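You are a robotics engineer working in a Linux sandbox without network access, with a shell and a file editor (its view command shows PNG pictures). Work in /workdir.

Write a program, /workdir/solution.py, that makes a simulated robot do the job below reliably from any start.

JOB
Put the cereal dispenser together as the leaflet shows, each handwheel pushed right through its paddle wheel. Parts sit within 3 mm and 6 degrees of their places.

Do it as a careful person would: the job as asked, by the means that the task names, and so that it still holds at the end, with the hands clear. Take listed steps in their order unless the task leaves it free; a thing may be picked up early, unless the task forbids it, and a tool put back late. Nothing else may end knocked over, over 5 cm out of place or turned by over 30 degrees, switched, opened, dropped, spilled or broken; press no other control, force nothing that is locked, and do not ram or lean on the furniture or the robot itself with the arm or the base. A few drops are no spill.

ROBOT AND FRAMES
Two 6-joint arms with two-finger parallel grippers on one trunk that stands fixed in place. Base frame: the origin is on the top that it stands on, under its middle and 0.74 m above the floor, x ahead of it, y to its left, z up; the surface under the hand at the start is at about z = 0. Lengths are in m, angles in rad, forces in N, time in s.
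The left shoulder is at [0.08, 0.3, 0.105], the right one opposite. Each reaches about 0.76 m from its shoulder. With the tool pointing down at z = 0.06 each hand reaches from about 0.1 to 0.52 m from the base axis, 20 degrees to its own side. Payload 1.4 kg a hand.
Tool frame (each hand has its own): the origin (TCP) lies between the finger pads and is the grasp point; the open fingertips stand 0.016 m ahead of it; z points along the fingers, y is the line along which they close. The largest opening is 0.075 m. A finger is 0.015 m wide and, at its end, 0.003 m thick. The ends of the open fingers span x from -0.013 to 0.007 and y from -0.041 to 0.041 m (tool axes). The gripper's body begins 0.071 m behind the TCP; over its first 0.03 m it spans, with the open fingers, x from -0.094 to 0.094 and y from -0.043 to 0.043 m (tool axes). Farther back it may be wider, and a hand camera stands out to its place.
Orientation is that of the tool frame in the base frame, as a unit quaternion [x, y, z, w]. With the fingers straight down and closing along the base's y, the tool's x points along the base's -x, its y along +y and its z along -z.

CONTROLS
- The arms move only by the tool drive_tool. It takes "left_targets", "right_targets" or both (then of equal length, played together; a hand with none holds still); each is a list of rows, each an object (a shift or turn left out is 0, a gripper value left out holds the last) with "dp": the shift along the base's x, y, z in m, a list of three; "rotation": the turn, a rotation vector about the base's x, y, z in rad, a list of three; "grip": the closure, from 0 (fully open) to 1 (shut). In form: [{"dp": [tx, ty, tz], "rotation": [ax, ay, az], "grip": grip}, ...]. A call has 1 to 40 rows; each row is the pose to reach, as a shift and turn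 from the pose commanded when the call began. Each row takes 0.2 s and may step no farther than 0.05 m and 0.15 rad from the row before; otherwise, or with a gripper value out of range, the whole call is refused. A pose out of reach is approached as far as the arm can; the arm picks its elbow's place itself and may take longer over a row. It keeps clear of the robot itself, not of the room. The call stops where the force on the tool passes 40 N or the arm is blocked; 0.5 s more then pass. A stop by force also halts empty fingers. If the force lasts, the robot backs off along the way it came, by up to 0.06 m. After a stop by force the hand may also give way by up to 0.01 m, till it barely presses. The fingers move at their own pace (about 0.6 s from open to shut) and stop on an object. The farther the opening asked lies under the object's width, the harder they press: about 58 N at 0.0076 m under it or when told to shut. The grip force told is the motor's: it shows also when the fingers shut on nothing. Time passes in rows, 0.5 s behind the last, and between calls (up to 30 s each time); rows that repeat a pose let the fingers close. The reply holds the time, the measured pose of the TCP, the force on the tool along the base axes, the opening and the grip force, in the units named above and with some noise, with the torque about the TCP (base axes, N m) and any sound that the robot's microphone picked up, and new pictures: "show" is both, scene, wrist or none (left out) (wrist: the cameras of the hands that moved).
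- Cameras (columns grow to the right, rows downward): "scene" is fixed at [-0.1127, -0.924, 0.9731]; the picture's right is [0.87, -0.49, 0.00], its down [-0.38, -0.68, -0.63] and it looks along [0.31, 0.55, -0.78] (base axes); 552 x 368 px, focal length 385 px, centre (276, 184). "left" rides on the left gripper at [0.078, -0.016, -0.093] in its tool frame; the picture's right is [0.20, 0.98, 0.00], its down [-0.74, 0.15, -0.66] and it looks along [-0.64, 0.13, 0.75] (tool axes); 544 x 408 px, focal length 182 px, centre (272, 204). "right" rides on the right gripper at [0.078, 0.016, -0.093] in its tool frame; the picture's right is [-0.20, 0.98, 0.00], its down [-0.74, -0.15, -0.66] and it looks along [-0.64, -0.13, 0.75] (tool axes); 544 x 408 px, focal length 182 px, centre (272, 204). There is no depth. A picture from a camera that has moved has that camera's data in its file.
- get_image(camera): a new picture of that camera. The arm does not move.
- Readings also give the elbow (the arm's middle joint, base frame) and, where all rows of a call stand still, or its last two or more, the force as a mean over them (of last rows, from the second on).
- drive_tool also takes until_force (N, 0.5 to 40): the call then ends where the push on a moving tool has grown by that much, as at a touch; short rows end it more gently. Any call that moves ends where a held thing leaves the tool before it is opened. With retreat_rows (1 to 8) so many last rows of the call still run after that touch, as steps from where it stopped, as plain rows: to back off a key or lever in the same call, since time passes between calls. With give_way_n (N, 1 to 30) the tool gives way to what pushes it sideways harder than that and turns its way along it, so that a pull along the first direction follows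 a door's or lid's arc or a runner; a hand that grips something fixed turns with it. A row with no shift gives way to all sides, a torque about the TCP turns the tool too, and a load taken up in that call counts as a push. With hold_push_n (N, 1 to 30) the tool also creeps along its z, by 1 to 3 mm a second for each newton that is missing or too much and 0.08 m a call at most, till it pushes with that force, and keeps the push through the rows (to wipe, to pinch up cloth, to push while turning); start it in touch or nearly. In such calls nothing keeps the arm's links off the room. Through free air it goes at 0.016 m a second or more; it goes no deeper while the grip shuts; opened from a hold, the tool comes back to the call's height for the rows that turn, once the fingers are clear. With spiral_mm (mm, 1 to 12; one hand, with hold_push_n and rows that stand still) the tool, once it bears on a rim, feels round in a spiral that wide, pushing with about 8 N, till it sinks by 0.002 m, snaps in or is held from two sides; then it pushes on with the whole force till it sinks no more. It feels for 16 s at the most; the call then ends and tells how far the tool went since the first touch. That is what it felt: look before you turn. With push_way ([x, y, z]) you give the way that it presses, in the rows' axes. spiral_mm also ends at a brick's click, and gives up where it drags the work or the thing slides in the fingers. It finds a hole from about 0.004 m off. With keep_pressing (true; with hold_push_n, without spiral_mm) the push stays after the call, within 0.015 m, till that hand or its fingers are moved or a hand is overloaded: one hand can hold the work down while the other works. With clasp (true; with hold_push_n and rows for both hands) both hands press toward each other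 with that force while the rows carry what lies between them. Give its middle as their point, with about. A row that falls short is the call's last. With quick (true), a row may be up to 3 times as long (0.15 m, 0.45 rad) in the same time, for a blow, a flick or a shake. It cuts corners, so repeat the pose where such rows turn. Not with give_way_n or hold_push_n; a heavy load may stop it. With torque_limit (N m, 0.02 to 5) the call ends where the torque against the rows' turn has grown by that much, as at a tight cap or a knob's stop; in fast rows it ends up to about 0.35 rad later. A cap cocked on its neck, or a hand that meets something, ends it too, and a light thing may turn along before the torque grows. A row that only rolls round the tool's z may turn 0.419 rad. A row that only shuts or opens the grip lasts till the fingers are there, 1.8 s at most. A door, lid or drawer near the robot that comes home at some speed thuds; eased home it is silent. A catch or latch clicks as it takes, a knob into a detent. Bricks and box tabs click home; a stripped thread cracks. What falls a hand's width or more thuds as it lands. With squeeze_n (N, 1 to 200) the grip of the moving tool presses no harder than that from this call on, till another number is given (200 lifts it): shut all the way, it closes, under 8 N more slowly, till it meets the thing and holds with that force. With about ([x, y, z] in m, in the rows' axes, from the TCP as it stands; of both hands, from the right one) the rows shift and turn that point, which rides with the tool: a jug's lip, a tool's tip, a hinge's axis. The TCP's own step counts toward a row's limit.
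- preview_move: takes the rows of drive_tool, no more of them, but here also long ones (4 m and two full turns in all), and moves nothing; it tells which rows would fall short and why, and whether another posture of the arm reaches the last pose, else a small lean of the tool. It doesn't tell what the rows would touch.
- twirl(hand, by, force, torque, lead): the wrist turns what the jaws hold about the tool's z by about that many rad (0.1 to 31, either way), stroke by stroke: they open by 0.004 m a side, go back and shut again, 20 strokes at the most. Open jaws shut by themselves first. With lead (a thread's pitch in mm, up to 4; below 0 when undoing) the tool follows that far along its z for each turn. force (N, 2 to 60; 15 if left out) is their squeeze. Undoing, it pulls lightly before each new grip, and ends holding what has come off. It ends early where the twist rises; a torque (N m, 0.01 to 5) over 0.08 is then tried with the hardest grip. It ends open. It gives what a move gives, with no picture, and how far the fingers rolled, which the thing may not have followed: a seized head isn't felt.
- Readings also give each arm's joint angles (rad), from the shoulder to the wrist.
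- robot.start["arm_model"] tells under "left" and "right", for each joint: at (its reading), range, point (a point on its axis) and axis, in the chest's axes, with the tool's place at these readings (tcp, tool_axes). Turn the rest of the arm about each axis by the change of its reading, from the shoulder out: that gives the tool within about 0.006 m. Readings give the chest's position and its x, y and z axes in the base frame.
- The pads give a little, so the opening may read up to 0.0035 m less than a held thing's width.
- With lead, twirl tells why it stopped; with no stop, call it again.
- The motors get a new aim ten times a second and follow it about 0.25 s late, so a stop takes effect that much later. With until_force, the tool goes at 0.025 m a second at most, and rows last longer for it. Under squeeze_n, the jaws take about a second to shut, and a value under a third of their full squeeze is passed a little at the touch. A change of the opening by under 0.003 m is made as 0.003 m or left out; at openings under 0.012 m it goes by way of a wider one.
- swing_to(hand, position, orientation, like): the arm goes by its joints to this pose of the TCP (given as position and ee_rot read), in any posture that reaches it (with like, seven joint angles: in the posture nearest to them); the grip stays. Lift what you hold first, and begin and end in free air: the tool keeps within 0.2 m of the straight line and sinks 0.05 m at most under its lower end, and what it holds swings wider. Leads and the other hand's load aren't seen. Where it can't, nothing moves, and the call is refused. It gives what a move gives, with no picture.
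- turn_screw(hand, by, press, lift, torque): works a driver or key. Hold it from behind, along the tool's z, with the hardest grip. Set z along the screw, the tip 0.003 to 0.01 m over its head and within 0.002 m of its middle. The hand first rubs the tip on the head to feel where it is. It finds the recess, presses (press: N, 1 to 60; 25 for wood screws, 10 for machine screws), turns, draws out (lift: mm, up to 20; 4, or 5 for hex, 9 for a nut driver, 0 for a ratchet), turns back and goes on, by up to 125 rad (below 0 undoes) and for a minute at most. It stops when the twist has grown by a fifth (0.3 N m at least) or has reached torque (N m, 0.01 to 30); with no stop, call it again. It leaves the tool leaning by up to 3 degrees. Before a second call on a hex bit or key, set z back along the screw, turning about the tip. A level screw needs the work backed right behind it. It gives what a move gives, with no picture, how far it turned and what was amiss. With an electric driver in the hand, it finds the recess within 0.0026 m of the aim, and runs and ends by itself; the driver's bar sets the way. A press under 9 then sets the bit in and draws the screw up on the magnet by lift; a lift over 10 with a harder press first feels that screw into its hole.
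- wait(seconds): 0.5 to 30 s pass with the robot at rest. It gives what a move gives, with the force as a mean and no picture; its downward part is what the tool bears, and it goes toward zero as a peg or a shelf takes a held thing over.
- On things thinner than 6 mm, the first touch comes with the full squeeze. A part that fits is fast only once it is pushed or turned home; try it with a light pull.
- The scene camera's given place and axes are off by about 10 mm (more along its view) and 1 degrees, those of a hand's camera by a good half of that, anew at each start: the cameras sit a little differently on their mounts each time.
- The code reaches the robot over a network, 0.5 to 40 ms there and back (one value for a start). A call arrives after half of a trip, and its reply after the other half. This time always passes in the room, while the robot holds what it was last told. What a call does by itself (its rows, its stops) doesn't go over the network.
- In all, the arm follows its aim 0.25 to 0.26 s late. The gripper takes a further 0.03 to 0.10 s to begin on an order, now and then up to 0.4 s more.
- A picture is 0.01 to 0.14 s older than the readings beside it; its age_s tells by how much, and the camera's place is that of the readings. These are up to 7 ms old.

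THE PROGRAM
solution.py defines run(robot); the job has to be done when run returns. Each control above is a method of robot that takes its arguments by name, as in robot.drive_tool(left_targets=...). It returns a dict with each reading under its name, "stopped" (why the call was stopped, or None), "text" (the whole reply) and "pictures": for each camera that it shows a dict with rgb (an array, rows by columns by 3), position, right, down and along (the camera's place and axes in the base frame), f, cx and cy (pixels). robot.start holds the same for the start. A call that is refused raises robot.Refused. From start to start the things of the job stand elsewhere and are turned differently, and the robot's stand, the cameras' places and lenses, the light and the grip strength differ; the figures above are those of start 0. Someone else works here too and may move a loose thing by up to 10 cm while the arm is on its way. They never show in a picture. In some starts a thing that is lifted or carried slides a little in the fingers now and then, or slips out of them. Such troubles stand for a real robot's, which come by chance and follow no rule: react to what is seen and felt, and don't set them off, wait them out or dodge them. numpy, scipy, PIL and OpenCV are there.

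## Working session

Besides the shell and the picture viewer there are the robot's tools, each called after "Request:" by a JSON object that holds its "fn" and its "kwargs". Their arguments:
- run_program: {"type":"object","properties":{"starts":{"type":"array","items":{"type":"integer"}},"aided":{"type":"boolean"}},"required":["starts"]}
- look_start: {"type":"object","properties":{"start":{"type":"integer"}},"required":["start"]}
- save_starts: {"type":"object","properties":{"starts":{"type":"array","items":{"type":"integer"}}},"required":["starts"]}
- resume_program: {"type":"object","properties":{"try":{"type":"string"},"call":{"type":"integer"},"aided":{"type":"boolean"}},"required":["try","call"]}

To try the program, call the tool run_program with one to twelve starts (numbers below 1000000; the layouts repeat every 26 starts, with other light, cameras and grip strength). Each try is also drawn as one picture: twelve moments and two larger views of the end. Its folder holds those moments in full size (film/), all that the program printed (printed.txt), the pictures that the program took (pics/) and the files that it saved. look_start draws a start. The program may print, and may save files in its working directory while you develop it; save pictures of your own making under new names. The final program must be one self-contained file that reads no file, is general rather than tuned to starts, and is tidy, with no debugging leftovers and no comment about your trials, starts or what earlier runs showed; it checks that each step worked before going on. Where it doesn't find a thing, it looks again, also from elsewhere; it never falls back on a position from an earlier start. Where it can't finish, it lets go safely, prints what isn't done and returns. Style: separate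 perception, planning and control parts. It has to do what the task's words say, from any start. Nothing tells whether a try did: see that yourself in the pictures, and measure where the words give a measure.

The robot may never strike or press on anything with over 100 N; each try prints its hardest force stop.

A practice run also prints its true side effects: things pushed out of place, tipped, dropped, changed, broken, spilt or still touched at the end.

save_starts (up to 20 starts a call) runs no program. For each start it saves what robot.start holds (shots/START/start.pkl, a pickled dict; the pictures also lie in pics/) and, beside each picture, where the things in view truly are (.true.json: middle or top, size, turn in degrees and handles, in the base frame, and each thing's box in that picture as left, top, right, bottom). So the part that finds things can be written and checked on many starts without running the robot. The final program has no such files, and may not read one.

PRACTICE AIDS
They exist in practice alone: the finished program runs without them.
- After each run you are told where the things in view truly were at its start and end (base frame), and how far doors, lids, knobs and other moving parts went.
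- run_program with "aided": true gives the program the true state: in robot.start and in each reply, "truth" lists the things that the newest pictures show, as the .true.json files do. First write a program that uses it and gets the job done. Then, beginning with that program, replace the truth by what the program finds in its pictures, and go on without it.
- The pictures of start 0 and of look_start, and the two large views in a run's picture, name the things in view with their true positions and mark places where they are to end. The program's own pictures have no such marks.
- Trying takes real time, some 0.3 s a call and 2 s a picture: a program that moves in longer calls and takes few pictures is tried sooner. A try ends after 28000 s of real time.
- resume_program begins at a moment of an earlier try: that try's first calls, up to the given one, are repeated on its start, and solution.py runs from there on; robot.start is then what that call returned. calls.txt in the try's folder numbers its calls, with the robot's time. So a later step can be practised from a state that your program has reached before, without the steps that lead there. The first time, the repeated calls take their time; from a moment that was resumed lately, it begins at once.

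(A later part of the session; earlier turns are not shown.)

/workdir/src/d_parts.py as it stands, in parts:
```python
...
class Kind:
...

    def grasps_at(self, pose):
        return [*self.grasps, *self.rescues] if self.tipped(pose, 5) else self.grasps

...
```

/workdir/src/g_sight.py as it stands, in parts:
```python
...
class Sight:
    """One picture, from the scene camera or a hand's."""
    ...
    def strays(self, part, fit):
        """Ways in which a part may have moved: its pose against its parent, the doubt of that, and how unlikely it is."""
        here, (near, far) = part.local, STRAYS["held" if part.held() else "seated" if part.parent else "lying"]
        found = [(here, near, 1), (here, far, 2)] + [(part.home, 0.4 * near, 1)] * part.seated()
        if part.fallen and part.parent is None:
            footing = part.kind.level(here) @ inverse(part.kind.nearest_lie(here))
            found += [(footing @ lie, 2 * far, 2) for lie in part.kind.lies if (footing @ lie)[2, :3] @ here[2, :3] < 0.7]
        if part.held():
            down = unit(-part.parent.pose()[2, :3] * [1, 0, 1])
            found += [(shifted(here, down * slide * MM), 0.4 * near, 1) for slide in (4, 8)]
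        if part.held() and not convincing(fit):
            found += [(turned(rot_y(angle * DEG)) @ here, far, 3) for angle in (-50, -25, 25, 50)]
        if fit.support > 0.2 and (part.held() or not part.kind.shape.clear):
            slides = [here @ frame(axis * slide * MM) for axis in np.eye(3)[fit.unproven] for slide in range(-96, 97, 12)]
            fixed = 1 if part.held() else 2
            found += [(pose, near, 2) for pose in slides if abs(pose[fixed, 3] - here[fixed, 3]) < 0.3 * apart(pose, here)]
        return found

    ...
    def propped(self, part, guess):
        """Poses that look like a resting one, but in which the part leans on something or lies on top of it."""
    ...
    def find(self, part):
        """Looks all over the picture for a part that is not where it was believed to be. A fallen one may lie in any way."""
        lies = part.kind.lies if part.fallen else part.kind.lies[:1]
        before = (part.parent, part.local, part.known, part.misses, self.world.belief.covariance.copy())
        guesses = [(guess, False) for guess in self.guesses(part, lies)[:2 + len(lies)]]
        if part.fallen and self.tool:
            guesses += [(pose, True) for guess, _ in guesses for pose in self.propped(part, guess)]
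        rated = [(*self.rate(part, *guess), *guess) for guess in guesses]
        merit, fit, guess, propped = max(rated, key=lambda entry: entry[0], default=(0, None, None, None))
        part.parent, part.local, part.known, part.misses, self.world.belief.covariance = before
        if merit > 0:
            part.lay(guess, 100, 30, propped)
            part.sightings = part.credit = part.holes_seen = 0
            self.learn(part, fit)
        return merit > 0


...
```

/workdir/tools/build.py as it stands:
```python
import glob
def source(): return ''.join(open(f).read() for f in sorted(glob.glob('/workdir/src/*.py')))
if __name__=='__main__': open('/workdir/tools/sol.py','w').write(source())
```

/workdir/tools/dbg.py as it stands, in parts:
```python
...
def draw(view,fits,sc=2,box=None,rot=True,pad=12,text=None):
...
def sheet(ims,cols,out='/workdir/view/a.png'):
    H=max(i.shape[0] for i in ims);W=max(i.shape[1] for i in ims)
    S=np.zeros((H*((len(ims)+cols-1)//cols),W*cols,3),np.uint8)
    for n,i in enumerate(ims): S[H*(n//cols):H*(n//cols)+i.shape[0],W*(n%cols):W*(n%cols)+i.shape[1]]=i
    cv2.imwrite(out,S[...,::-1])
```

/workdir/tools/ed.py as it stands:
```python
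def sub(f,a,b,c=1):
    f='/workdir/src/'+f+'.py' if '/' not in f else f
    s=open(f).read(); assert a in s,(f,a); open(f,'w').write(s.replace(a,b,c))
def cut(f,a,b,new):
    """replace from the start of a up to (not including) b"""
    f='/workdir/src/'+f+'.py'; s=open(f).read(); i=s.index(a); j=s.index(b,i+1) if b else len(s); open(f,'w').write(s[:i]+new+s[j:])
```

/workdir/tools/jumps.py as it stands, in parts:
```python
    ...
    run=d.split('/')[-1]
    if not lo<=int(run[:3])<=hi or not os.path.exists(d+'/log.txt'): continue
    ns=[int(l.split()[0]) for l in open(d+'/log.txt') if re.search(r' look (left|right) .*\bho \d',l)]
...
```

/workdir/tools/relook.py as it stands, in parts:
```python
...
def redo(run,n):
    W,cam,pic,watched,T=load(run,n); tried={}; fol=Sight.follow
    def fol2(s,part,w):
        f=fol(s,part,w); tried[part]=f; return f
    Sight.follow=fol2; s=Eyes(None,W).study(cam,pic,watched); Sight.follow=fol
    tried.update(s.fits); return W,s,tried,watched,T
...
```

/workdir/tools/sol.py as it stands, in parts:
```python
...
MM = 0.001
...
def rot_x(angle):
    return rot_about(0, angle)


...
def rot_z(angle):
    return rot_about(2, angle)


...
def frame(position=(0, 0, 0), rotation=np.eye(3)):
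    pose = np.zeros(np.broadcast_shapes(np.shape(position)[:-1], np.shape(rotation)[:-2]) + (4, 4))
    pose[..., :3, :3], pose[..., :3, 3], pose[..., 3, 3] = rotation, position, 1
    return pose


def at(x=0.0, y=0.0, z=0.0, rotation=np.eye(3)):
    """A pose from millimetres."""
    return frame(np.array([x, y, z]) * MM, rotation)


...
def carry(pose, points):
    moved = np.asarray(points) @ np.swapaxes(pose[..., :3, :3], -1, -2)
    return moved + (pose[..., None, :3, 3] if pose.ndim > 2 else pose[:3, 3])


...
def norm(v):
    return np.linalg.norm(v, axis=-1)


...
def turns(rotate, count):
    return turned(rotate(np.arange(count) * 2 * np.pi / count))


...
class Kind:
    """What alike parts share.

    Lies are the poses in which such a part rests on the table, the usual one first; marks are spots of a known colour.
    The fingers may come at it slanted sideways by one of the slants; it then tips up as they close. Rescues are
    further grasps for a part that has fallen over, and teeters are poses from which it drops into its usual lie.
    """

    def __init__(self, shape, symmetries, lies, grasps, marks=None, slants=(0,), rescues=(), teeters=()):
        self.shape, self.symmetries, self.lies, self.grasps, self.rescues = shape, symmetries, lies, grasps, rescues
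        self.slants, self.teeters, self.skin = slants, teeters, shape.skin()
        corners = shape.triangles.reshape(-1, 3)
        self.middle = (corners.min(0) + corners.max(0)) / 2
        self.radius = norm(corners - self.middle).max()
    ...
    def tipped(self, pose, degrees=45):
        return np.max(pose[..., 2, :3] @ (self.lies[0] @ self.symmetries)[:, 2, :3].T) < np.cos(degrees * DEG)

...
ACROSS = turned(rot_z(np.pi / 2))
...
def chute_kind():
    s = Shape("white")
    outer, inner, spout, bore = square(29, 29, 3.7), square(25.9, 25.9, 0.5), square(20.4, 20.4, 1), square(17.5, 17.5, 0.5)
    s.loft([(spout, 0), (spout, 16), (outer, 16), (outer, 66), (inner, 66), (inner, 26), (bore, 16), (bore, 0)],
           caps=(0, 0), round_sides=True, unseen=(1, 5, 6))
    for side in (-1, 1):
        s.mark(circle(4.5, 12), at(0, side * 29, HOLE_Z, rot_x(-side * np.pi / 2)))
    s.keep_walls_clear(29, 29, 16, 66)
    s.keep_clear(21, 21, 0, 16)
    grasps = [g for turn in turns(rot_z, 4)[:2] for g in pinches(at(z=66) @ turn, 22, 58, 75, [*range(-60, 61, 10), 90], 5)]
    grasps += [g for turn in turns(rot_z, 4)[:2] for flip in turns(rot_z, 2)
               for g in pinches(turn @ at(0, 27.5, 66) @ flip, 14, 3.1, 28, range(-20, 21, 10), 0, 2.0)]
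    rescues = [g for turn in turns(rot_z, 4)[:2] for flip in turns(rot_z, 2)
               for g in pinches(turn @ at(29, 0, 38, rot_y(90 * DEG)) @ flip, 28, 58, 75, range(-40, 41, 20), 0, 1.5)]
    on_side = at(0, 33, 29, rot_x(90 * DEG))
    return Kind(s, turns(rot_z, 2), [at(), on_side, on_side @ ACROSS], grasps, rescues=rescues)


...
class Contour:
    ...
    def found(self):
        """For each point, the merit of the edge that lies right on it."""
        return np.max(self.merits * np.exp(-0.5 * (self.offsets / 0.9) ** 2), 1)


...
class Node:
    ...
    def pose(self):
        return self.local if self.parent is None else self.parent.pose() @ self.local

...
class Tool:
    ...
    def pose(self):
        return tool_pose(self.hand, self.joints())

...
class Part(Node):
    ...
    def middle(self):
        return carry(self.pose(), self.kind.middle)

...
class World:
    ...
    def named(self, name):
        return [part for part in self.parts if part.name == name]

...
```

View /workdir/view/a.png

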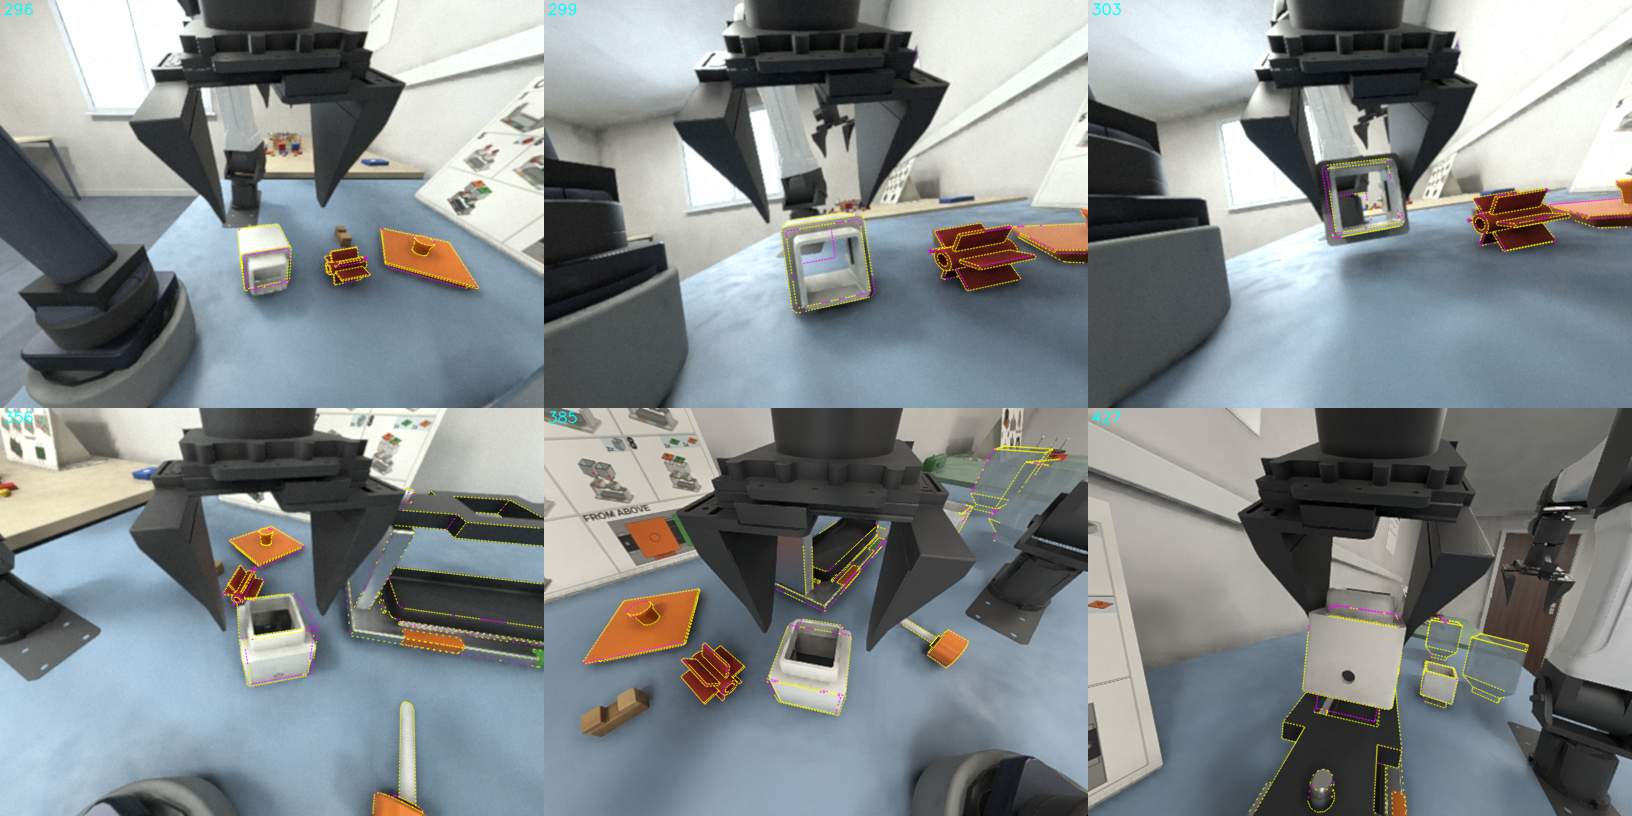

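```bash
cd /workdir; grep -H "FOUND chute" runs/*/log.txt | sed 's/runs\///; s/\/log.txt//' | awk '{print}' | grep -o "^[0-9]*_[a-z0-9_]*:[ ]*[0-9]* \|tilt [0-9]* \|bel \[[^]]*\]" | paste - - - | awk '{k=$1; if(!(k in s)){s[k]=1; print}}' | head -70; sed -n '/^def lookouts/,$p' src/k_plan.py | head -5; sed -n '/^class Planner/,/^def lookouts/p' src/k_plan.py; sed -n 1,68p src/k_plan.py
```

```text
045_start13: 61 	tilt 90 	bel [9. 3. 5.]
045_start24: 53 	tilt 90 	bel [ 8. -9.  5.]
045_start6: 76 	tilt 90 	bel [-6.  1.  5.]
045_start6:125 	tilt 180 	bel [-14. -12.  -1.]
060_start325: 91 	tilt 0 	bel [88. 54. -1.]
060_start325:188 	tilt 0 	bel [-0.  1. -0.]
060_start325:218 	tilt 0 	bel [ 1. -0.  0.]
069_start325: 87 	tilt 0 	bel [88. 58.  1.]
069_start325:173 	tilt 0 	bel [ 1.  1. -0.]
069_start325:188 	tilt 0 	bel [-0. -1.  0.]
070_start345:182 	tilt 0 	bel [-1. -1. -0.]
073_start362:2970 	tilt 0 	bel [ 662.  -45. -110.]
073_start362:3099 	tilt 0 	bel [ 429.  -36. -106.]
073_start362:3138 	tilt 90 	bel [-26.  -5.   6.]
073_start362:3226 	tilt 90 	bel [-65. -38.   2.]
073_start363:178 	tilt 0 	bel [-2. -1. -0.]
073_start369:146 	tilt 0 	bel [-0. -1.  0.]
073_start369:378 	tilt 90 	bel [-12.  -8.   4.]
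083_start372:139 	tilt 90 	bel [-1. -3. -0.]
086_start388: 66 	tilt 0 	bel [1. 2. 1.]
091_start383:501 	tilt 0 	bel [ 727.   11. -111.]
091_start383:564 	tilt 149 	bel [-335.  172.  -11.]
092_start397:167 	tilt 90 	bel [  5. -10.   4.]
092_start400:114 	tilt 0 	bel [-1.  3.  0.]
094_start415:196 	tilt 0 	bel [-1. -0.  0.]
096_start418:244 	tilt 90 	bel [-0. -0. -0.]
096_start418:248 	tilt 90 	bel [  2. -12.   4.]
096_start418:257 	tilt 90 	bel [  2. -12.   4.]
096_start418:266 	tilt 90 	bel [  2. -12.   4.]
100_start437: 99 	tilt 0 	bel [1. 4. 2.]
100_start438:154 	tilt 0 	bel [ 1. -0.  0.]
100_start448:205 	tilt 90 	bel [ 1.  7. -6.]
102_start465:856 	tilt 0 	bel [-162. -141. -109.]
103_start475:288 	tilt 90 	bel [ 3. -9.  4.]
103_start475:539 	tilt 0 	bel [-2.  2.  1.]
103_start475:578 	tilt 90 	bel [ 1. -1.  1.]
def lookouts(world, points, weights, visited):
    """Hands and tool poses from which to look at weighted points, the best first; what has been looked at counts less."""
    ranked = []
    for hand, pose in visited:
        weights = weights * (1 - 0.8 * showing(world, hand, pose, points))
class Planner:
    def __init__(self, world):
        self.world, self.seats = world, leaflet_seats(world)
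        self.stand = self.seats[0].support.part
        self.site = self.reviewed = None

    def open_seats(self):
        return [seat for seat in self.seats if not seat.taken()]

    def room(self, layout, hand):
        return Room(layout, self.world.rests + arm_boxes(other(hand), PARKED[other(hand)]))

    def holds(self, part, place, layout, taking, grasps=None):
        """For each hand, the best hold for each grasp."""
        return {hand: holds(self.world, hand, part, place, self.room({**layout, part: place.pose}, hand),
                            list(part.kind.grasps_at(place.pose) if grasps is None else grasps[hand]), taking) for hand in SIDES}

    def source(self, part, layout):
        """Where a part is. One that hangs in its seat has to come out by the seat's way, and the stand is not lifted."""
        if part is self.stand:
            return Place(layout[part], 0 * UP)
        for seat in self.seats:
            place = seat.place()
            if seat.part.kind is part.kind and seat.support.taken() and apart(place.pose, layout[part]) < seat.depth + 0.02:
                return Place(layout[part], place.way, place.supports)
        return Place(layout[part])

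    def present_hold(self, part):
        """How a part is held now, in the form in which holds are planned."""
        grasp = Grasp(inverse(part.local), part.grasp.width, part.grasp.opening, margins=0.4)
        hold = Hold(part.parent.hand, grasp, Place(part.pose()), part.parent.pose(), 0 * UP, 0.0)
        return {hold.hand: {grasp: hold}, other(hold.hand): {}}

    def as_held(self, move):
        """The hold at the end of a move, now that the part is in the fingers, or None if it is not possible."""
        place = move.seat.place() if move.seat else move.put.place
        puts = self.holds(move.part, place, self.world.layout(), False, self.present_hold(move.part))
        return next(iter(puts[move.put.hand].values()), None)

    def pushes(self, seat):
        """The hands and tool poses with which a seated handwheel can be pushed, the best first."""
        layout, outward, ranked = self.world.layout(), seat.direction(), []
        tools = seat.pose() @ at(0, KNOB_FACE + 5) @ turned(Rotation.random(3000, np.random.default_rng(0)).as_matrix()) @ at(z=-10)
        tools = tools[(tools[:, :3, 2] @ outward < 0) & (tools[:, 2, 2] < -0.1)]
        for hand, tool in self.world.tools.items():
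            body = Body(tool, self.room({p: pose for p, pose in layout.items() if p is not seat.part}, hand), PUSH_OPENING)
            touches = touching(hand, seat, tools)
            q = joints_for(hand, np.stack([shifted(touches, gap * outward) for gap in (0, STAND_OFF / 2, STAND_OFF)]))
            spare, gap = body.spare(q).min(0), body.clearance(q.reshape(-1, 6), seat.place().supports).reshape(3, -1).min(0)
            costs = 2 * ramp(spare, 0.25, LEAST_ROOM) ** 2 + 3 * ramp(gap, 0.025, LEAST_GAP) ** 2 + tools[:, :3, 2] @ outward + 0.05 * q[0, :, 5] ** 2
            ranked += [(costs[k], body, q[2, k], touches[k]) for k in np.flatnonzero((spare > LEAST_ROOM) & (gap > LEAST_GAP))]
        for _, body, front, touch in sorted(ranked, key=lambda entry: entry[0])[:8]:
            if Route(body, PARKED[body.hand], front).find(rounds=1) is not None:
                yield body.hand, touch

    def nudges(self, seat, lengthwise):
        """Hands and tool paths, in a tray's axes, that push two opposite walls of it from inside, the best first."""
        layout, ranked = {p: pose for p, pose in self.world.layout().items() if p is not seat.part}, []
        turn, reach, lean = (ACROSS, 97.5, 24 * DEG) if lengthwise else (at(), 37.5, 14 * DEG)
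        tips = np.array([at(0, side * reach, height, rot_x(side * lean))
                         for side, height in ((0, 36), (0, 10), (1, 9), (0, 10), (-1, 9), (0, 10), (0, 36))])
        for hand, tool in self.world.tools.items():
            body = Body(tool, self.room(layout, hand), PUSH_OPENING)
            for grasp in (g for flip in turns(rot_z, 2) for g in pinches(flip, 0, 0, 0, range(-40, 41, 10))):
                path = turn @ tips @ grasp.pose
                q = joints_for(hand, seat.pose() @ path)
                spare, gap = body.spare(q).min(), body.clearance(q, seat.place().supports).min()
                if spare > LEAST_ROOM and gap > LEAST_GAP / 2:
                    cost = grasp.cost + 2 * ramp(spare, 0.25, LEAST_ROOM) ** 2 + 3 * ramp(gap, 0.012, 0) ** 2
                    ranked.append((cost + np.abs(q[0] - tool.joints()) @ LEVERS, hand, path))
        return [(hand, path) for _, hand, path in sorted(ranked, key=lambda entry: entry[0])]

    def direct(self, part, goal, layout, seat=None):
        if part.held():
            takes = self.present_hold(part)
            puts = self.holds(part, goal, layout, False, takes)
            return [Move(part, takes[hand][grasp], put, seat) for hand in SIDES for grasp, put in puts[hand].items()]
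        puts = self.holds(part, goal, layout, False)
        takes = self.holds(part, self.source(part, layout), layout, True, puts)
        moves = [Move(part, take, puts[hand][grasp], seat) for hand in SIDES for grasp, take in takes[hand].items()]
        return sorted(moves, key=lambda move: move.cost)

    def layout_before(self, seat, layout, site=None):
        """How things will stand when it is this seat's turn."""
        earlier = self.seats[:self.seats.index(seat)]
        moved = {} if site is None else {self.stand: site}
        return {**layout, **moved, **{s.part: s.pose(site) for s in earlier if site is not None or not s.taken()}}

    def spots(self, part, layout, keep_free):
        """Poses in which the part can lie on the table, and a cost for how near they are to other things.

        Parts that are left out of the layout could be cleared away, at a cost.
        """
        kind = part.kind
        lies = kind.lies[:1] + [kind.nearest_lie(part.pose()), *kind.teeters] * int(kind.tipped(part.pose()))
        step = (10 if kind.radius > 0.1 else 22.5) * DEG
        poses = np.concatenate([frame(TABLE_SPOTS, rot_z(kind.headings(lie, step))).reshape(-1, 4, 4) @ lie for lie in lies])
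        fixed = [box for hand in SIDES for box in arm_boxes(hand, PARKED[hand])]
        room = Room({p: pose for p, pose in layout.items() if p is not part}, self.world.rests + fixed + keep_free)
        gaps = room.floor_gaps(carry(poses, kind.skin)).min(1)
        poses, costs = poses[gaps > SPACING], 2.5 * ramp(gaps[gaps > SPACING], 0.06, SPACING) ** 2
        for p, pose in self.world.layout().items():
            if p not in layout and p is not part:
                costs += 2 * (Room({p: pose}, []).floor_gaps(carry(poses, kind.skin)).min(1) < SPACING + 0.01)
        return poses, costs

    def keep_free(self, part):
        """The table around the stand, where no part is to be set down; tall ones keep farther off."""
        margin = 45 if part.kind.middle[2] > 0.05 else 5
        here, site = self.stand.pose(), self.seats[0].support.pose(self.site)
        return [(here @ at(z=10), (145, 67, 10)), (site @ at(0, -margin, 10), (140 + margin, 62 + 2 * margin, 10))]

    def rough_costs(self, part, poses, partners, taking):
        """The least cost at each pose, by reach alone, of a hold together with its partner at the other end."""
        best = np.full(len(poses), np.inf)
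        for hand, paired in partners.items():
            grasps = sorted(paired, key=lambda grasp: paired[grasp].cost)[:10]
            near = np.flatnonzero(norm((poses[:, :3, 3] - arm_root(hand))[:, :2]) < 0.62)
            for rows in np.array_split(near, len(near) // 200 + 1) if grasps and len(near) else []:
                costs = reaches(self.world, hand, part.kind, Place(poses[rows]), grasps, taking)[1].min(-1)
                best[rows] = np.minimum(best[rows], (costs + [paired[g].cost for g in grasps]).min(-1))
        return best

    def set_aside(self, seat, layout, keep_free=()):
        """Moves that lay a part on the table where it can be taken to its seat from, the best first."""
        part = seat.part
        if part.times_moved >= MOST_MOVES and not part.held():
            return []
        source = Place(part.pose()) if part.held() else self.source(part, layout)
        takes = self.present_hold(part) if part.held() else self.holds(part, source, layout, True)
        later = self.layout_before(seat, layout, self.site)
        finals = self.holds(part, seat.place(self.site), later, False)
        poses, costs = self.spots(part, layout, self.keep_free(part) + list(keep_free))
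        costs += 2 * apart(poses, source.pose) + 2 * apart(poses, seat.pose(self.site))
        costs[(apart(poses, source.pose) < 0.03) & (angle_between(poses, source.pose) < 15 * DEG) & (not part.held())] = np.inf
        totals = costs + self.rough_costs(part, poses, takes, False)
        totals[np.isfinite(totals)] += self.rough_costs(part, poses[np.isfinite(totals)], finals, True)
        moves = []
        for _ in range(120):
            k = np.argmin(totals) if len(totals) else None
            if k is None or totals[k] > min([move.cost + 0.3 for move in moves], default=1e9):
                break
            totals[(apart(poses, poses[k]) < 0.03) & (angle_between(poses, poses[k]) < 12 * DEG)] += 0.5
            totals[k], spot = np.inf, Place(poses[k])
            again = self.holds(part, spot, later, True, finals)
            onward = min((Move(part, hold, finals[hand][grasp]) for hand in SIDES for grasp, hold in again[hand].items()),
                         key=lambda move: move.cost, default=None)
            for hand, puts in self.holds(part, spot, layout, False, takes).items() if onward else []:
                for grasp, put in puts.items():
                    moves.append(Move(part, takes[hand][grasp], put, onward=onward.take))
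                    moves[-1].cost += onward.cost + costs[k]
        return sorted(moves, key=lambda move: move.cost)

    def lay_down(self, part):
        """Moves that only get a held part safely onto the table; if the fingers stand out below it, to just above it."""
        layout, takes = self.world.layout(), self.present_hold(part)
        poses, costs = self.spots(part, layout, [])
        costs += 3 * apart(poses, part.pose()) + self.rough_costs(part, poses, takes, False)
        for height, pose in product((0.0, 0.006, 0.014), poses[np.argsort(costs)[:40]]):
            for hand, puts in self.holds(part, Place(shifted(pose, height * UP)), layout, False, takes).items():
                yield from (Move(part, takes[hand][grasp], put) for grasp, put in puts.items())

    def site_cost(self, site, takers, bound=np.inf):
        """How awkward the rest of the job is with the stand at this site; a part may have to change hands first."""
        total = 0.0
        for seat in self.open_seats()[::-1]:
            if total < bound:
                found = self.holds(seat.part, seat.place(site), self.layout_before(seat, {}, site), False)
                total += min([hold.cost + 6 * max(hold.cost - 1.2, 0) + 2.5 * (hand not in takers[seat])
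                              for hand in SIDES for hold in found[hand].values()] + [UNREACHABLE])
        return total

    def in_the_way(self, site, layout):
        """The seats whose parts lie where the stand would pass on its way to the site."""
        sweep = Room({}, [(blend(self.stand.pose(), site, share) @ at(z=10), (140, 62, 10)) for share in (0.3, 0.65, 1.0)], fixed=False)
        return [seat for seat in self.open_seats() if seat.part in layout
                and sweep.gaps(carry(layout[seat.part], seat.part.kind.skin) * [1, 1, 0]).min() < 0.012]

    def choose_site(self, layout):
        """Where the stand should be for the hands to work on it with ease, or None if it may as well stay."""
        here = self.stand.pose()
        takers = {seat: [hand for hand, found in self.holds(seat.part, Place(seat.part.pose()), {}, True).items() if found]
                  for seat in self.open_seats()}
        least, best = self.site_cost(here, takers) - 2.5, None
        sites = SITES[Room({}, self.world.rests).floor_gaps(carry(SITES, self.stand.kind.skin)).min(1) > 0.012]
        efforts = [20 * apart(site, here) + 6 * angle_between(site, here) + 2 * len(self.in_the_way(site, layout)) for site in sites]
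        for k in np.argsort(efforts)[:60]:
            cost = efforts[k] + self.site_cost(sites[k], takers, least - efforts[k] - 1)
            if cost < least - 1:
                least, best = cost + 0.7, sites[k]
        return best

    def shift_stand(self, layout):
        """Moves that bring the stand to a handy site, or clear its way there."""
        here = self.stand.pose()
        is_at = lambda pose: pose is not None and apart(here, pose) < 0.015 and angle_between(here, pose) < 5 * DEG
        if self.stand.times_moved >= MOST_MOVES:
            self.site = None
        elif not is_at(self.reviewed):
            self.reviewed, self.site = here, self.choose_site(layout)
        if self.site is not None and not is_at(self.site):
            blockers, slide = self.in_the_way(self.site, layout), Place(self.site, 0 * UP)
            for seat in blockers:
                yield from self.set_aside(seat, layout)[:3]
            if blockers:
                yield from self.make_way(self.set_aside(blockers[0], self.bare(blockers[0].part)))
            else:
                yield from self.direct(self.stand, slide, layout)[:4]
                yield from self.make_way(self.direct(self.stand, slide, self.bare(self.stand)))
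            self.reviewed = None
        self.site = None

    def bare(self, part):
        """The layout without the loose parts but this one."""
        loose = [seat.part for seat in self.open_seats() if seat.part is not part]
        return {p: pose for p, pose in self.world.layout().items() if p not in loose}

    def hinders(self, other, move):
        """Whether a loose part keeps a move from being made."""
        layout = {**self.bare(move.part), other: other.pose()}
        gap = Room({other: other.pose()}, []).floor_gaps(carry(move.put.place.pose, move.part.kind.skin)).min()
        return (move.onward and gap < SPACING + 0.002) or not all(
            holds(self.world, hold.hand, move.part, hold.place, self.room({**layout, move.part: hold.place.pose}, hold.hand),
                  [hold.grasp], hold is not move.put) for hold in (move.take, move.put, move.onward) if hold)

    def make_way(self, wanted):
        """Moves that clear away what hinders one of the wanted moves, the one that is least hindered first."""
        layout = self.world.layout()
        hindered = [([seat for seat in self.open_seats() if seat.part in layout and seat.part is not move.part
                      and self.hinders(seat.part, move)], move) for move in wanted[:10]]
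        for seats, move in sorted(hindered, key=lambda entry: len(entry[0]) + 9 * (not entry[0]))[:3]:
            half = np.abs(move.part.kind.skin).max(0) / MM + 60
            for seat in seats:
                yield from self.set_aside(seat, layout, [(hold.place.pose, half) for hold in (move.take, move.put)])[:2]

    def will_be_blocked(self, seat, layout):
        """Whether the growing dispenser would keep the hands from a part that is needed later."""
        later = self.layout_before(seat, layout)
        if self.direct(seat.part, seat.place(), later):
            return False
        takes = self.holds(seat.part, self.source(seat.part, layout), later, True)
        return min([hold.cost for hand in SIDES for hold in takes[hand].values()], default=UNREACHABLE) > 3.5

    def moves(self):
        """What could be moved next, the best first."""
        layout, seats = self.world.layout(), self.open_seats()
        first = seats[0]
        for seat in seats:
            if seat.part.held():
                if seat is first and self.stand.known and not seat.upset():
                    yield from (move for move in self.direct(seat.part, seat.place(), layout, seat) if move.put.cost < 5)
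                yield from self.set_aside(seat, layout)[:8]
                yield from self.lay_down(seat.part)
                return
        if not (first.part.known and self.stand.known):
            return
        yield from self.shift_stand(layout)
        for seat in seats[1:]:
            if seat.part.known and self.will_be_blocked(seat, layout):
                yield from self.set_aside(seat, layout)[:3]
        direct = self.direct(first.part, first.place(), layout, first)
        yield from (move for move in direct if move.cost < 6)
        yield from sorted(self.set_aside(first, layout) + direct, key=lambda move: move.cost + 2 * (move.seat is None))[:8]
        bare = self.bare(first.part)
        yield from self.make_way(self.direct(first.part, first.place(), bare, first))
        yield from self.make_way(self.set_aside(first, bare))

    def has_routes(self, move):
        part, tool, layout = move.part, self.world.tools[move.put.hand], self.world.layout()
        joints = lambda hold, shift: joints_for(tool.hand, shifted(hold.tool, shift))
        goal, rounds = joints(move.put, move.put.place.way), 3 if move.seat else 1
        if part.held():
            return Route(present_body(self.world, tool.hand), tool.joints(), goal).find() is not None
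        empty = Body(tool, self.room(layout, tool.hand), move.take.grasp.opening)
        laden = Body(tool, self.room({p: pose for p, pose in layout.items() if p is not part}, tool.hand), move.take.grasp.width,
                     carry(inverse(move.take.tool) @ move.take.place.pose, part.kind.skin))
        return ((part is self.stand or Route(laden, joints(move.take, move.take.place.way), goal).find(rounds) is not None)
                and Route(empty, PARKED[tool.hand], joints(move.take, move.take.back)).find(rounds=1) is not None)

    def next_move(self):
        """The best move that the arms find their way for; with none at the usual margins, narrower ones are tried."""
        for self.world.caution in (1.0, 0.45):
            for move in filter(self.has_routes, islice(self.moves(), 40)):
                return move
        return None


def showing(world, hand, poses, points):
    """How well, from 0 to 1, each of some points shows to a hand's camera past the open fingers, from each tool pose."""
    mount, balls = world.cameras[hand].local, gripper_balls(hand, WIDEST)[:FINGER_COUNT + 11]
    seen, centres = carry(inverse(poses @ mount), points), carry(inverse(mount), balls[:, :3])
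    hidden = np.any(unit(seen) @ unit(centres).T > np.cos((balls[:, 3] + 6 * MM) / norm(centres)), -1)
    return ramp(unit(seen)[..., 2], 0.6, 0.85) * np.minimum(0.25 / norm(seen), 1) * ~hidden


def lookouts(world, points, weights, visited):


# ======================================================================================
# Planning: how to hold a part
# ======================================================================================

LEAST_GAP, LEAST_ROOM, LIFT = 5 * MM, 0.06, 0.025 * UP


class Place:
    """A pose for a part, with the way along which it comes out and the parts that it sits on or in."""

    def __init__(self, pose, way=LIFT, supports=()):
        self.pose, self.way, self.supports = pose, way, tuple(supports)


class Hold:
    """A way for a hand to hold a part at a place. The empty hand comes and goes by the shift back."""

    def __init__(self, hand, grasp, place, tool, back, cost):
        self.hand, self.grasp, self.place, self.tool, self.back, self.cost = hand, grasp, place, tool, back, cost


def reaches(world, hand, kind, place, grasps, taking):
    """The tool poses of each grasp's variants at a place (or a stack of them), and how awkward each is."""
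    slants = kind.slants_at(place.pose) if taking and not place.supports else np.zeros(1)
    tips = at(z=14) @ turned(rot_x(slants)) @ at(z=-14)
    variants = kind.symmetries[:, None] @ np.array([g.pose for g in grasps])[:, None, None] @ tips
    tools = place.pose[..., None, None, None, :, :] @ variants
    q, lifted = (joints_for(hand, pose) for pose in (tools, shifted(tools, place.way)))
    spare = np.minimum(world.tools[hand].spare(q), world.tools[hand].spare(lifted))
    costs = (np.array([g.cost for g in grasps])[:, None, None] + np.abs(slants) / (8 * DEG)
             + 2 * ramp(spare, 0.25, LEAST_ROOM) ** 2 + 0.6 * (q[..., 4] - np.pi / 2) ** 2 + 0.05 * q[..., 5] ** 2)
    for failed, gravity in world.setbacks:
        unlike = (apart(tools, failed.tool) / 0.03) ** 2 + (angle_between(tools, failed.tool) / (20 * DEG)) ** 2
        costs += (failed.hand == hand) * gravity * np.exp(-unlike)
    costs[(spare < LEAST_ROOM * min(grasps[0].margins, world.caution)) | (tools[..., 2, 2] > -0.2)] = np.inf
    return tools.reshape(tools.shape[:-4] + (-1, 4, 4)), costs.reshape(costs.shape[:-2] + (-1,))


def holds(world, hand, part, place, room, grasps, taking):
    """The best hold for each of the grasps that the hand can use at a place. The room has the part there."""
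    found = {}
    if not grasps:
        return found
    tools, costs = reaches(world, hand, part.kind, place, grasps, taking)
    openings = np.array([g.opening if taking else g.release() for g in grasps])
    top = carry(place.pose, part.kind.skin)[:, 2].max()
    for opening in set(openings):
        which, variant = np.nonzero(np.isfinite(costs) & (openings == opening)[:, None])
        if not len(which):
            continue
        tool, body = tools[which, variant], Body(world.tools[hand], room, opening)
        rise = np.maximum(top - carry(tool, [[0, 0, 0.016]])[:, :, 2], 0) + 0.012
        lengthwise, hooked = rise * tool[:, :3, 2] / np.minimum(tool[:, 2:3, 2], -0.5), np.abs(tool[:, 2:3, 1]) > 0.5
        backs = [np.where(hooked, lengthwise, rise * UP), lengthwise]
        if part.kind.tipped(place.pose):
            backs.append(0 * rise + 0.04 * place.pose[:3, 2] + 0.015 * UP)
        for back in backs:
            q = joints_for(hand, np.stack([shifted(tool, shift) for shift in (0, back / 2, back, place.way / 2, place.way)]))
            gap = body.clearance(q.reshape(-1, 6), (part,) + place.supports).reshape(5, -1).min(0)
            spare = body.spare(q[2])
            total = costs[which, variant] + 3 * ramp(gap, 0.012, LEAST_GAP) ** 2 + ramp(spare, 0.15, 0.03)
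            for k in np.flatnonzero((gap > LEAST_GAP * min(grasps[0].margins, world.caution)) & (spare > 0.03)):
                grasp = grasps[which[k]]
                if grasp not in found or total[k] < found[grasp].cost:
                    found[grasp] = Hold(hand, grasp, place, tool[k], back[k], total[k])
    return found
```

```bash
cd /workdir; export OMP_NUM_THREADS=1 OPENBLAS_NUM_THREADS=1; python3 - <<'E'
exec(open('tools/ed.py').read())
sub('src/d_parts.py',"""    return Kind(s, turns(rot_z, 2), [at(), on_side, on_side @ ACROSS], grasps, rescues=rescues)""",
"""    lies = [at(), on_side, on_side @ ACROSS, at(0, 0, 66, rot_x(np.pi))]
    return Kind(s, turns(rot_z, 2), lies, grasps, rescues=rescues, midways=lies[1:3])""")
sub('src/d_parts.py',"""    further grasps for a part that has fallen over, and teeters are poses from which it drops into its usual lie.""",
"""    further grasps for a part that has fallen over, and midways are poses to leave it in on its way back to its usual lie.""")
import re
for f in ('src/d_parts.py','src/k_plan.py'):
    s=open(f).read(); open(f,'w').write(s.replace('teeters','midways'))
sub('src/g_sight.py',"""for lie in part.kind.lies if (footing @ lie)[2, :3] @ here[2, :3] < 0.7]
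""","""for lie in part.kind.lies if (footing @ lie)[2, :3] @ here[2, :3] < 0.7]
            if part.kind.tipped(here):
                found.append((frame(part.middle(), rot_z(np.pi)) @ frame(-part.middle()) @ here, 2 * far, 1))
""")
E
grep -n "midways\|teeter" src/*.py tools/*.py | grep -v "^tools/sol.py"; python3 tools/build.py; cat > /tmp/w2.py <<'E'
exec(open('/workdir/tools/relook.py').read().split("if __name__")[0])
run=sys.argv[1]; ims=[]
for n in sys.argv[2].split(','):
    W,s,tried,watched,T=redo(run,n)
    for p in W.named('chute'):
        if p.fallen and p.known:
            t=min([t for t in T if 'chute' in t['name']],key=lambda t:norm(t['centre']-p.middle()))
            f=tried.get(p); print(n,s.name,'%.2f/%d'%(f.support,f.size) if f else '',p in s.fits,'z axis',p.pose()[:3,2].round(2),'err',((p.middle()-t['centre'])/MM).round(),t['tilt'],t['yaw'])
    ims.append(draw(s.view,list(tried.values()),1,None,text=n))
sheet(ims,3)
E
python3 /tmp/w2.py 103_start475 288,296,299,334,337,356,359,365,385
```

```text
src/d_parts.py:41:    further grasps for a part that has fallen over, and midways are poses to leave it in on its way back to its usual lie.
src/d_parts.py:44:    def __init__(self, shape, symmetries, lies, grasps, marks=None, slants=(0,), rescues=(), midways=()):
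src/d_parts.py:46:        self.slants, self.midways, self.skin = slants, midways, shape.skin()
src/d_parts.py:159:    return Kind(s, turns(rot_z, 2), lies, grasps, rescues=rescues, midways=lies[1:3])
src/d_parts.py:218:                rescues=rescues, midways=[at(0, 0, 36, rot_x(55 * DEG))])
src/k_plan.py:320:        lies = kind.lies[:1] + [kind.nearest_lie(part.pose()), *kind.midways] * int(kind.tipped(part.pose()))
288 scene 0.55/39 True z axis [-0.  0.  1.] err [ -1. -10.   4.] 90 -68.0
296 right 0.40/159 True z axis [ 0.22 -0.98  0.  ] err [ 2. 12.  0.] 90 -68.0
299 right 0.48/252 True z axis [-0.19  0.98  0.01] err [ 6. -5.  1.] 90 -68.0
334 right 0.53/175 True z axis [-0.    0.01 -1.  ] err [ 4. -6.  1.] 180 -52.0
337 left 0.55/140 True z axis [-0. -0. -1.] err [ 4. -5.  0.] 180 -52.0
356 right 0.54/183 True z axis [ 0.    0.01 -1.  ] err [ 3. -6.  1.] 180 -52.0
359 right 0.56/177 True z axis [-0. -0. -1.] err [ 2. -6.  0.] 180 -52.0
365 right 0.50/138 True z axis [ 0. -0. -1.] err [ 4. -6.  0.] 180 -52.0
385 left 0.57/205 True z axis [-0.  0. -1.] err [ 3. -5.  1.] 180 -52.0
```

View /workdir/view/a.png

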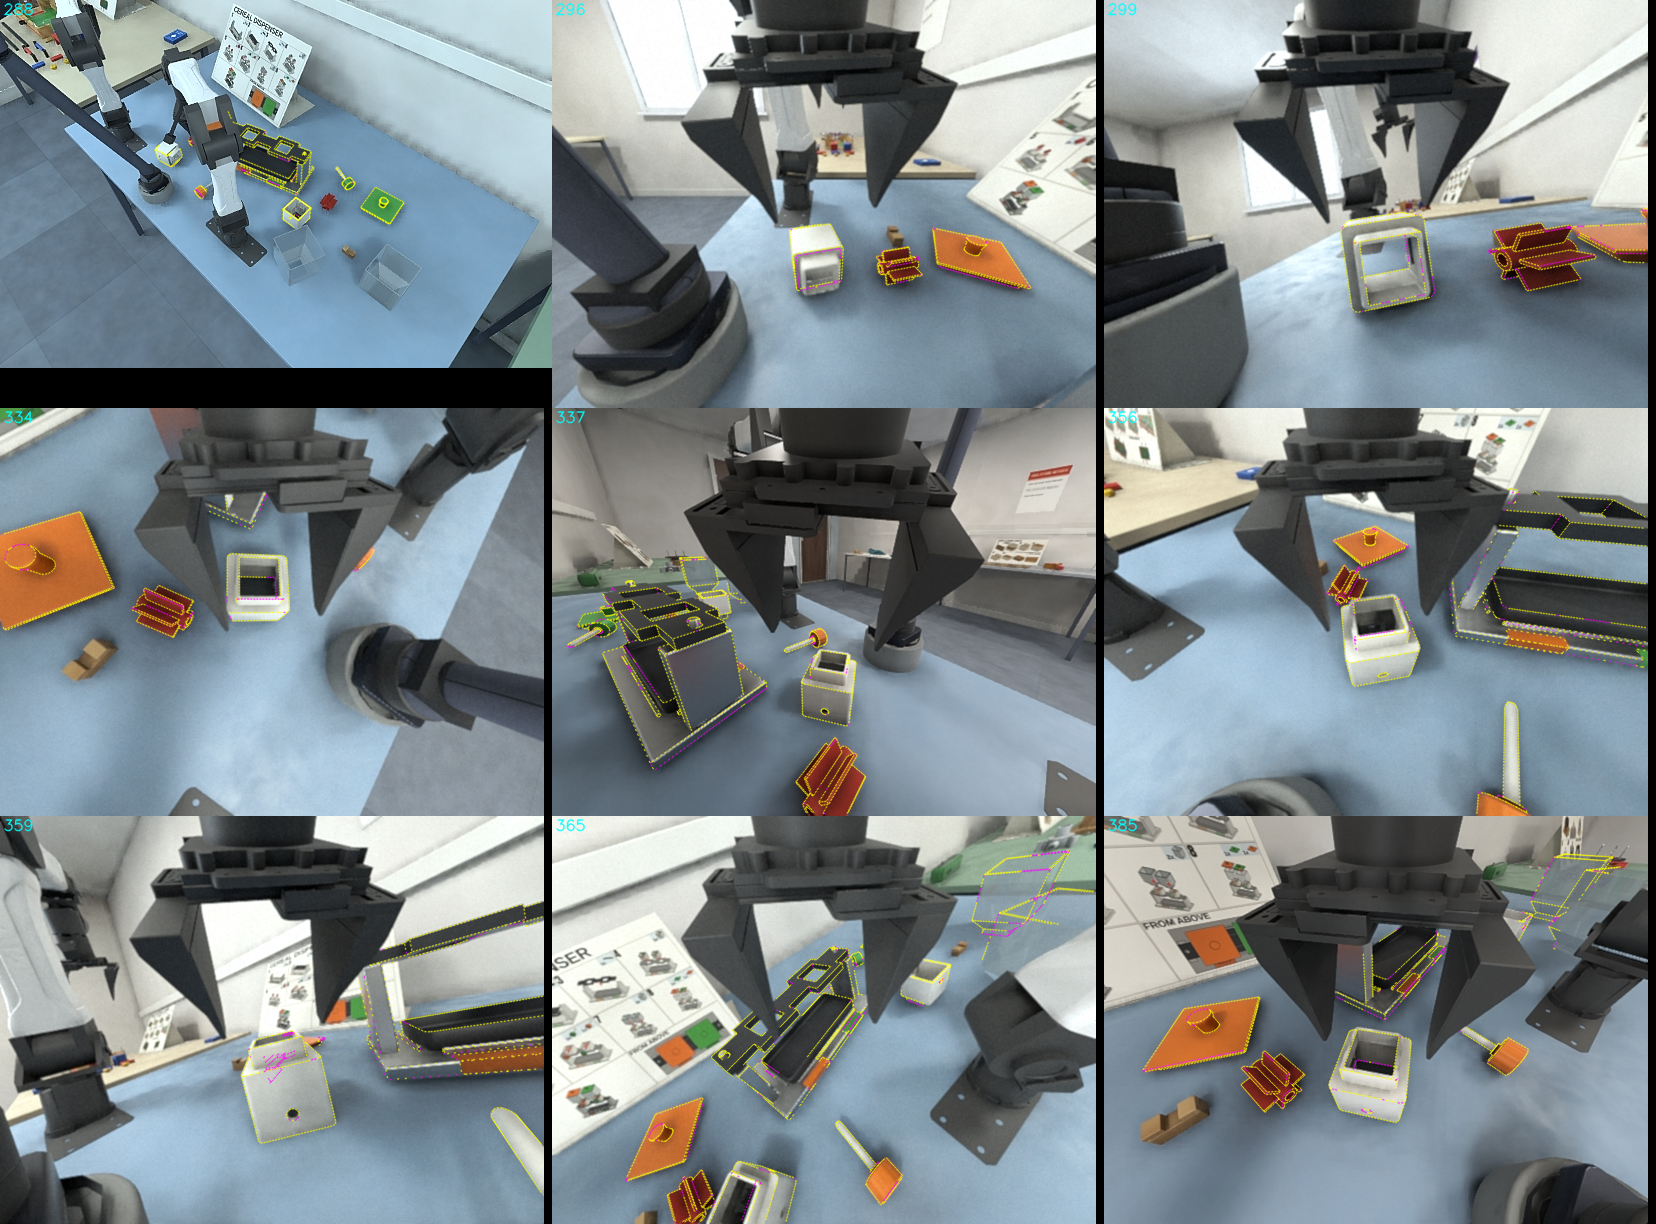

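```bash
cd /workdir; export OMP_NUM_THREADS=1 OPENBLAS_NUM_THREADS=1; python3 - <<'E'
exec(open('tools/ed.py').read())
sub('src/g_sight.py',"""            if part.kind.tipped(here):
                found.append((frame(part.middle(), rot_z(np.pi)) @ frame(-part.middle()) @ here, 2 * far, 1))
""","""            found += [(pose, 2 * far, 1) for pose in part.kind.end_for_end(here)]
""")
sub('src/g_sight.py',"""            guesses += [(pose, True) for guess, _ in guesses for pose in self.propped(part, guess)]
""","""            turned_round = [(pose, False) for guess, _ in guesses for pose in part.kind.end_for_end(guess)]
            guesses += turned_round + [(pose, True) for guess, _ in guesses for pose in self.propped(part, guess)]
""")
sub('src/d_parts.py',"""    def grasps_at(self, pose):""","""    def end_for_end(self, pose):
        \"\"\"Poses that a part on its side is easily mistaken for.\"\"\"
        middle, axis = carry(pose, self.middle), pose[:3, :3] @ self.lies[0][2, :3]
        return [frame(middle + along * axis, rot_z(np.pi)) @ frame(-middle) @ pose for along in (0, 0.015) if abs(axis[2]) < 0.5]

    def grasps_at(self, pose):""")
E
python3 tools/build.py; python3 /tmp/w2.py 103_start475 296,299,578,580; grep -h "FOUND chute\|ch 0\.\|!ch" runs/092_start397/log.txt | sed -n '/^167/,/^19/p' | head -8 | cut -c1-120;  python3 /tmp/w2.py 092_start397 $(grep -h "look \(left\|right\).*ch 0" runs/092_start397/log.txt | awk '$1>=167 && $1<185 {printf "%s,",$1}' | sed 's/,$//');  python3 /tmp/w2.py 100_start448 $(grep -h "look \(left\|right\).*ch 0" runs/100_start448/log.txt | awk '$1>=205 && $1<222 {printf "%s,",$1}' | sed 's/,$//'); python3 /tmp/w2.py 096_start418 $(grep -h "look \(left\|right\).*ch 0" runs/096_start418/log.txt | awk '$1>=244 && $1<285 {printf "%s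,",$1}' | sed 's/,$//');python3 /tmp/w2.py 100_start438 $(grep -h "look \(left\|right\).*ch 0" runs/100_start438/log.txt | awk '$1>=154 && $1<170 {printf "%s,",$1}' | sed 's/,$//')
```

```text
296 right 0.46/139 True z axis [-0.22  0.98  0.  ] err [ 6. -5.  0.] 90 -68.0
299 right 0.48/252 True z axis [-0.19  0.98  0.01] err [ 6. -5.  1.] 90 -68.0
578 right 0.50/129 True z axis [-1.    0.03  0.  ] err [  1. -13.   0.] 90 2.0
580 right 0.51/182 True z axis [-1.    0.03  0.  ] err [  1. -13.   0.] 90 2.0
167   380 FOUND chute scene [124.  58.  33.] T [-228.9 -179.1   29. ] yaw -27 tilt 90 z [0.0, 0.058] bel [  5. -10.   4.
167   380  look scene  +ch 0.48/59
170   393  look left  +ch 0.52/159
217   502  look left  ch 0.51/212
219   506  look left  ch 0.52/288
224   517  look left  ch 0.42/189
227   522  look left  st 0.48/198 ch 0.46/189
229   526  look left  st 0.50/135 ch 0.41/199
170 left 0.08/161 False z axis [-0. -0.  1.] err [-4. -9.  4.] 90 -119.0
205 right 0.49/104 True z axis [-0.  0.  1.] err [17.  1. -7.] 90 -108.0
209 right  False z axis [-0.  0.  1.] err [  18. -457. -106.] 0 -97.0
211 right 0.42/172 True z axis [-0.  0.  1.] err [17.  1. -7.] 90 -108.0
213 right 0.41/251 True z axis [0. 0. 1.] err [19. -0. -7.] 90 -108.0
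218 right 0.41/223 True z axis [ 0.04 -0.01  1.  ] err [15.  1. -4.] 90 -108.0
221 right 0.29/222 True z axis [-0.15  0.09  0.99] err [17. -1. -4.] 79 -116.0
256 left 0.44/105 True z axis [ 0.94 -0.33  0.  ] err [-6.  4.  0.] 90 -19.0
265 left 0.41/106 True z axis [ 0.95 -0.32  0.01] err [-6.  5.  0.] 90 -19.0
274 left 0.43/104 True z axis [ 0.95 -0.33  0.01] err [-6.  4.  0.] 90 -19.0
```

```bash
cd /workdir; export OMP_NUM_THREADS=1 OPENBLAS_NUM_THREADS=1; cat > /tmp/w3.py <<'E'
exec(open('/workdir/tools/relook.py').read().split("if __name__")[0])
r0=Sight.rate
def r1(s,part,guess,propped):
    m,f=r0(s,part,guess,propped)
    if part.name=='chute': print('  rate',(carry(guess,part.kind.middle)/MM).round(),guess[:3,2].round(1),propped,'%.1f'%m,'%.2f/%d'%(f.support,f.size) if f else None)
    return m,f
Sight.rate=r1
W,s,tried,watched,T=redo(sys.argv[1],sys.argv[2]); print([(t['centre'],t['tilt'],t['yaw']) for t in T if 'chute' in t['name']], watched)
sheet([draw(s.view,list(tried.values()),1.5,None)],1)
E
python3 /tmp/w3.py 092_start397 170
```

```text
  rate [218. 163.  33.] [0. 0. 1.] False 0.0 None
  rate [226. 156.  29.] [-1.   0.3  0. ] False 0.0 None
  rate [231. 158.  29.] [-0.7  0.7  0. ] False 0.0 None
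  rate [205. 163.  33.] [ 0. -0. -1.] False 0.0 None
  rate [11. 85. 33.] [0. 0. 1.] False 0.0 0.10/234
  rate [ 396. -355.   29.] [-1.   0.3  0. ] False 0.0 0.51/8
  rate [226. 156.  29.] [ 1.  -0.3  0. ] False 0.0 None
  rate [211. 160.  29.] [ 1.  -0.3  0. ] False 0.0 None
  rate [231. 158.  29.] [ 0.7 -0.7  0. ] False 0.0 None
  rate [220. 169.  29.] [ 0.7 -0.7  0. ] False 0.0 None
  rate [ 396. -355.   29.] [ 1.  -0.3  0. ] False 0.0 0.31/14
  rate [ 382. -351.   29.] [ 1.  -0.3  0. ] False 0.0 0.31/11
  rate [197. 168.  63.] [0. 0. 1.] True -0.0 0.14/283
  rate [209. 165.  45.] [ 0.3 -0.2  0.9] True -0.0 0.12/243
  rate [209. 165.  45.] [0.2 0.3 0.9] True -0.0 0.11/253
  rate [209. 165.  45.] [-0.3  0.2  0.9] True -0.0 0.08/291
  rate [209. 165.  45.] [-0.2 -0.4  0.9] True -0.0 0.09/260
  rate [204. 162.  59.] [-1.   0.3  0. ] True -0.0 0.14/252
  rate [217. 159.  41.] [-1.   0.3  0. ] True -0.0 0.08/270
  rate [217. 159.  41.] [-0.9  0.3  0.4] True -0.0 0.12/245
  rate [217. 159.  41.] [-1.   0.3  0. ] True -0.0 0.14/229
  rate [217. 159.  41.] [-0.9  0.3 -0.4] True -0.0 0.12/188
  rate [209. 165.  59.] [-0.7  0.7  0. ] True -0.0 0.11/290
  rate [222. 161.  41.] [-0.7  0.7  0. ] True -0.0 0.13/245
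  rate [222. 161.  41.] [-0.7  0.6  0.4] True -0.0 0.10/256
  rate [222. 161.  41.] [-0.7  0.7  0. ] True -0.0 0.08/251
  rate [222. 161.  41.] [-0.7  0.6 -0.4] True -0.0 0.10/219
  rate [186. 169.  63.] [ 0. -0. -1.] True -0.0 0.10/206
  rate [198. 166.  45.] [ 0.2  0.4 -0.9] True -0.0 0.14/211
  rate [198. 166.  45.] [ 0.4 -0.2 -0.9] True -0.0 0.13/188
  rate [198. 166.  45.] [-0.2 -0.4 -0.9] True -0.0 0.11/224
  rate [198. 166.  45.] [-0.4  0.2 -0.9] True -0.0 0.16/196
  rate [ 18. 102.  63.] [0. 0. 1.] True -0.0 0.15/276
  rate [14. 92. 45.] [-0.4  0.   0.9] True -0.0 0.09/227
  rate [14. 92. 45.] [ 0.  -0.4  0.9] True -0.0 0.12/204
  rate [14. 92. 45.] [0.4 0.  0.9] True -0.0 0.12/219
  rate [14. 92. 45.] [0.  0.4 0.9] True -0.0 0.14/245
  rate [ 352. -281.   59.] [-1.   0.3  0. ] True -0.0 0.39/24
  rate [ 378. -326.   41.] [-1.   0.3  0. ] True -0.0 0.34/11
  rate [ 378. -326.   41.] [-0.9  0.3  0.4] True -0.0 0.31/14
  rate [ 378. -326.   41.] [-1.   0.3  0. ] True -0.0 0.27/10
  rate [ 378. -326.   41.] [-0.9  0.3 -0.4] True -0.0 0.24/10
[([0.128, 0.067, 0.029], 90, -119.0), ([0.222, -0.387, 0.033], 0, -87.0)] []
```

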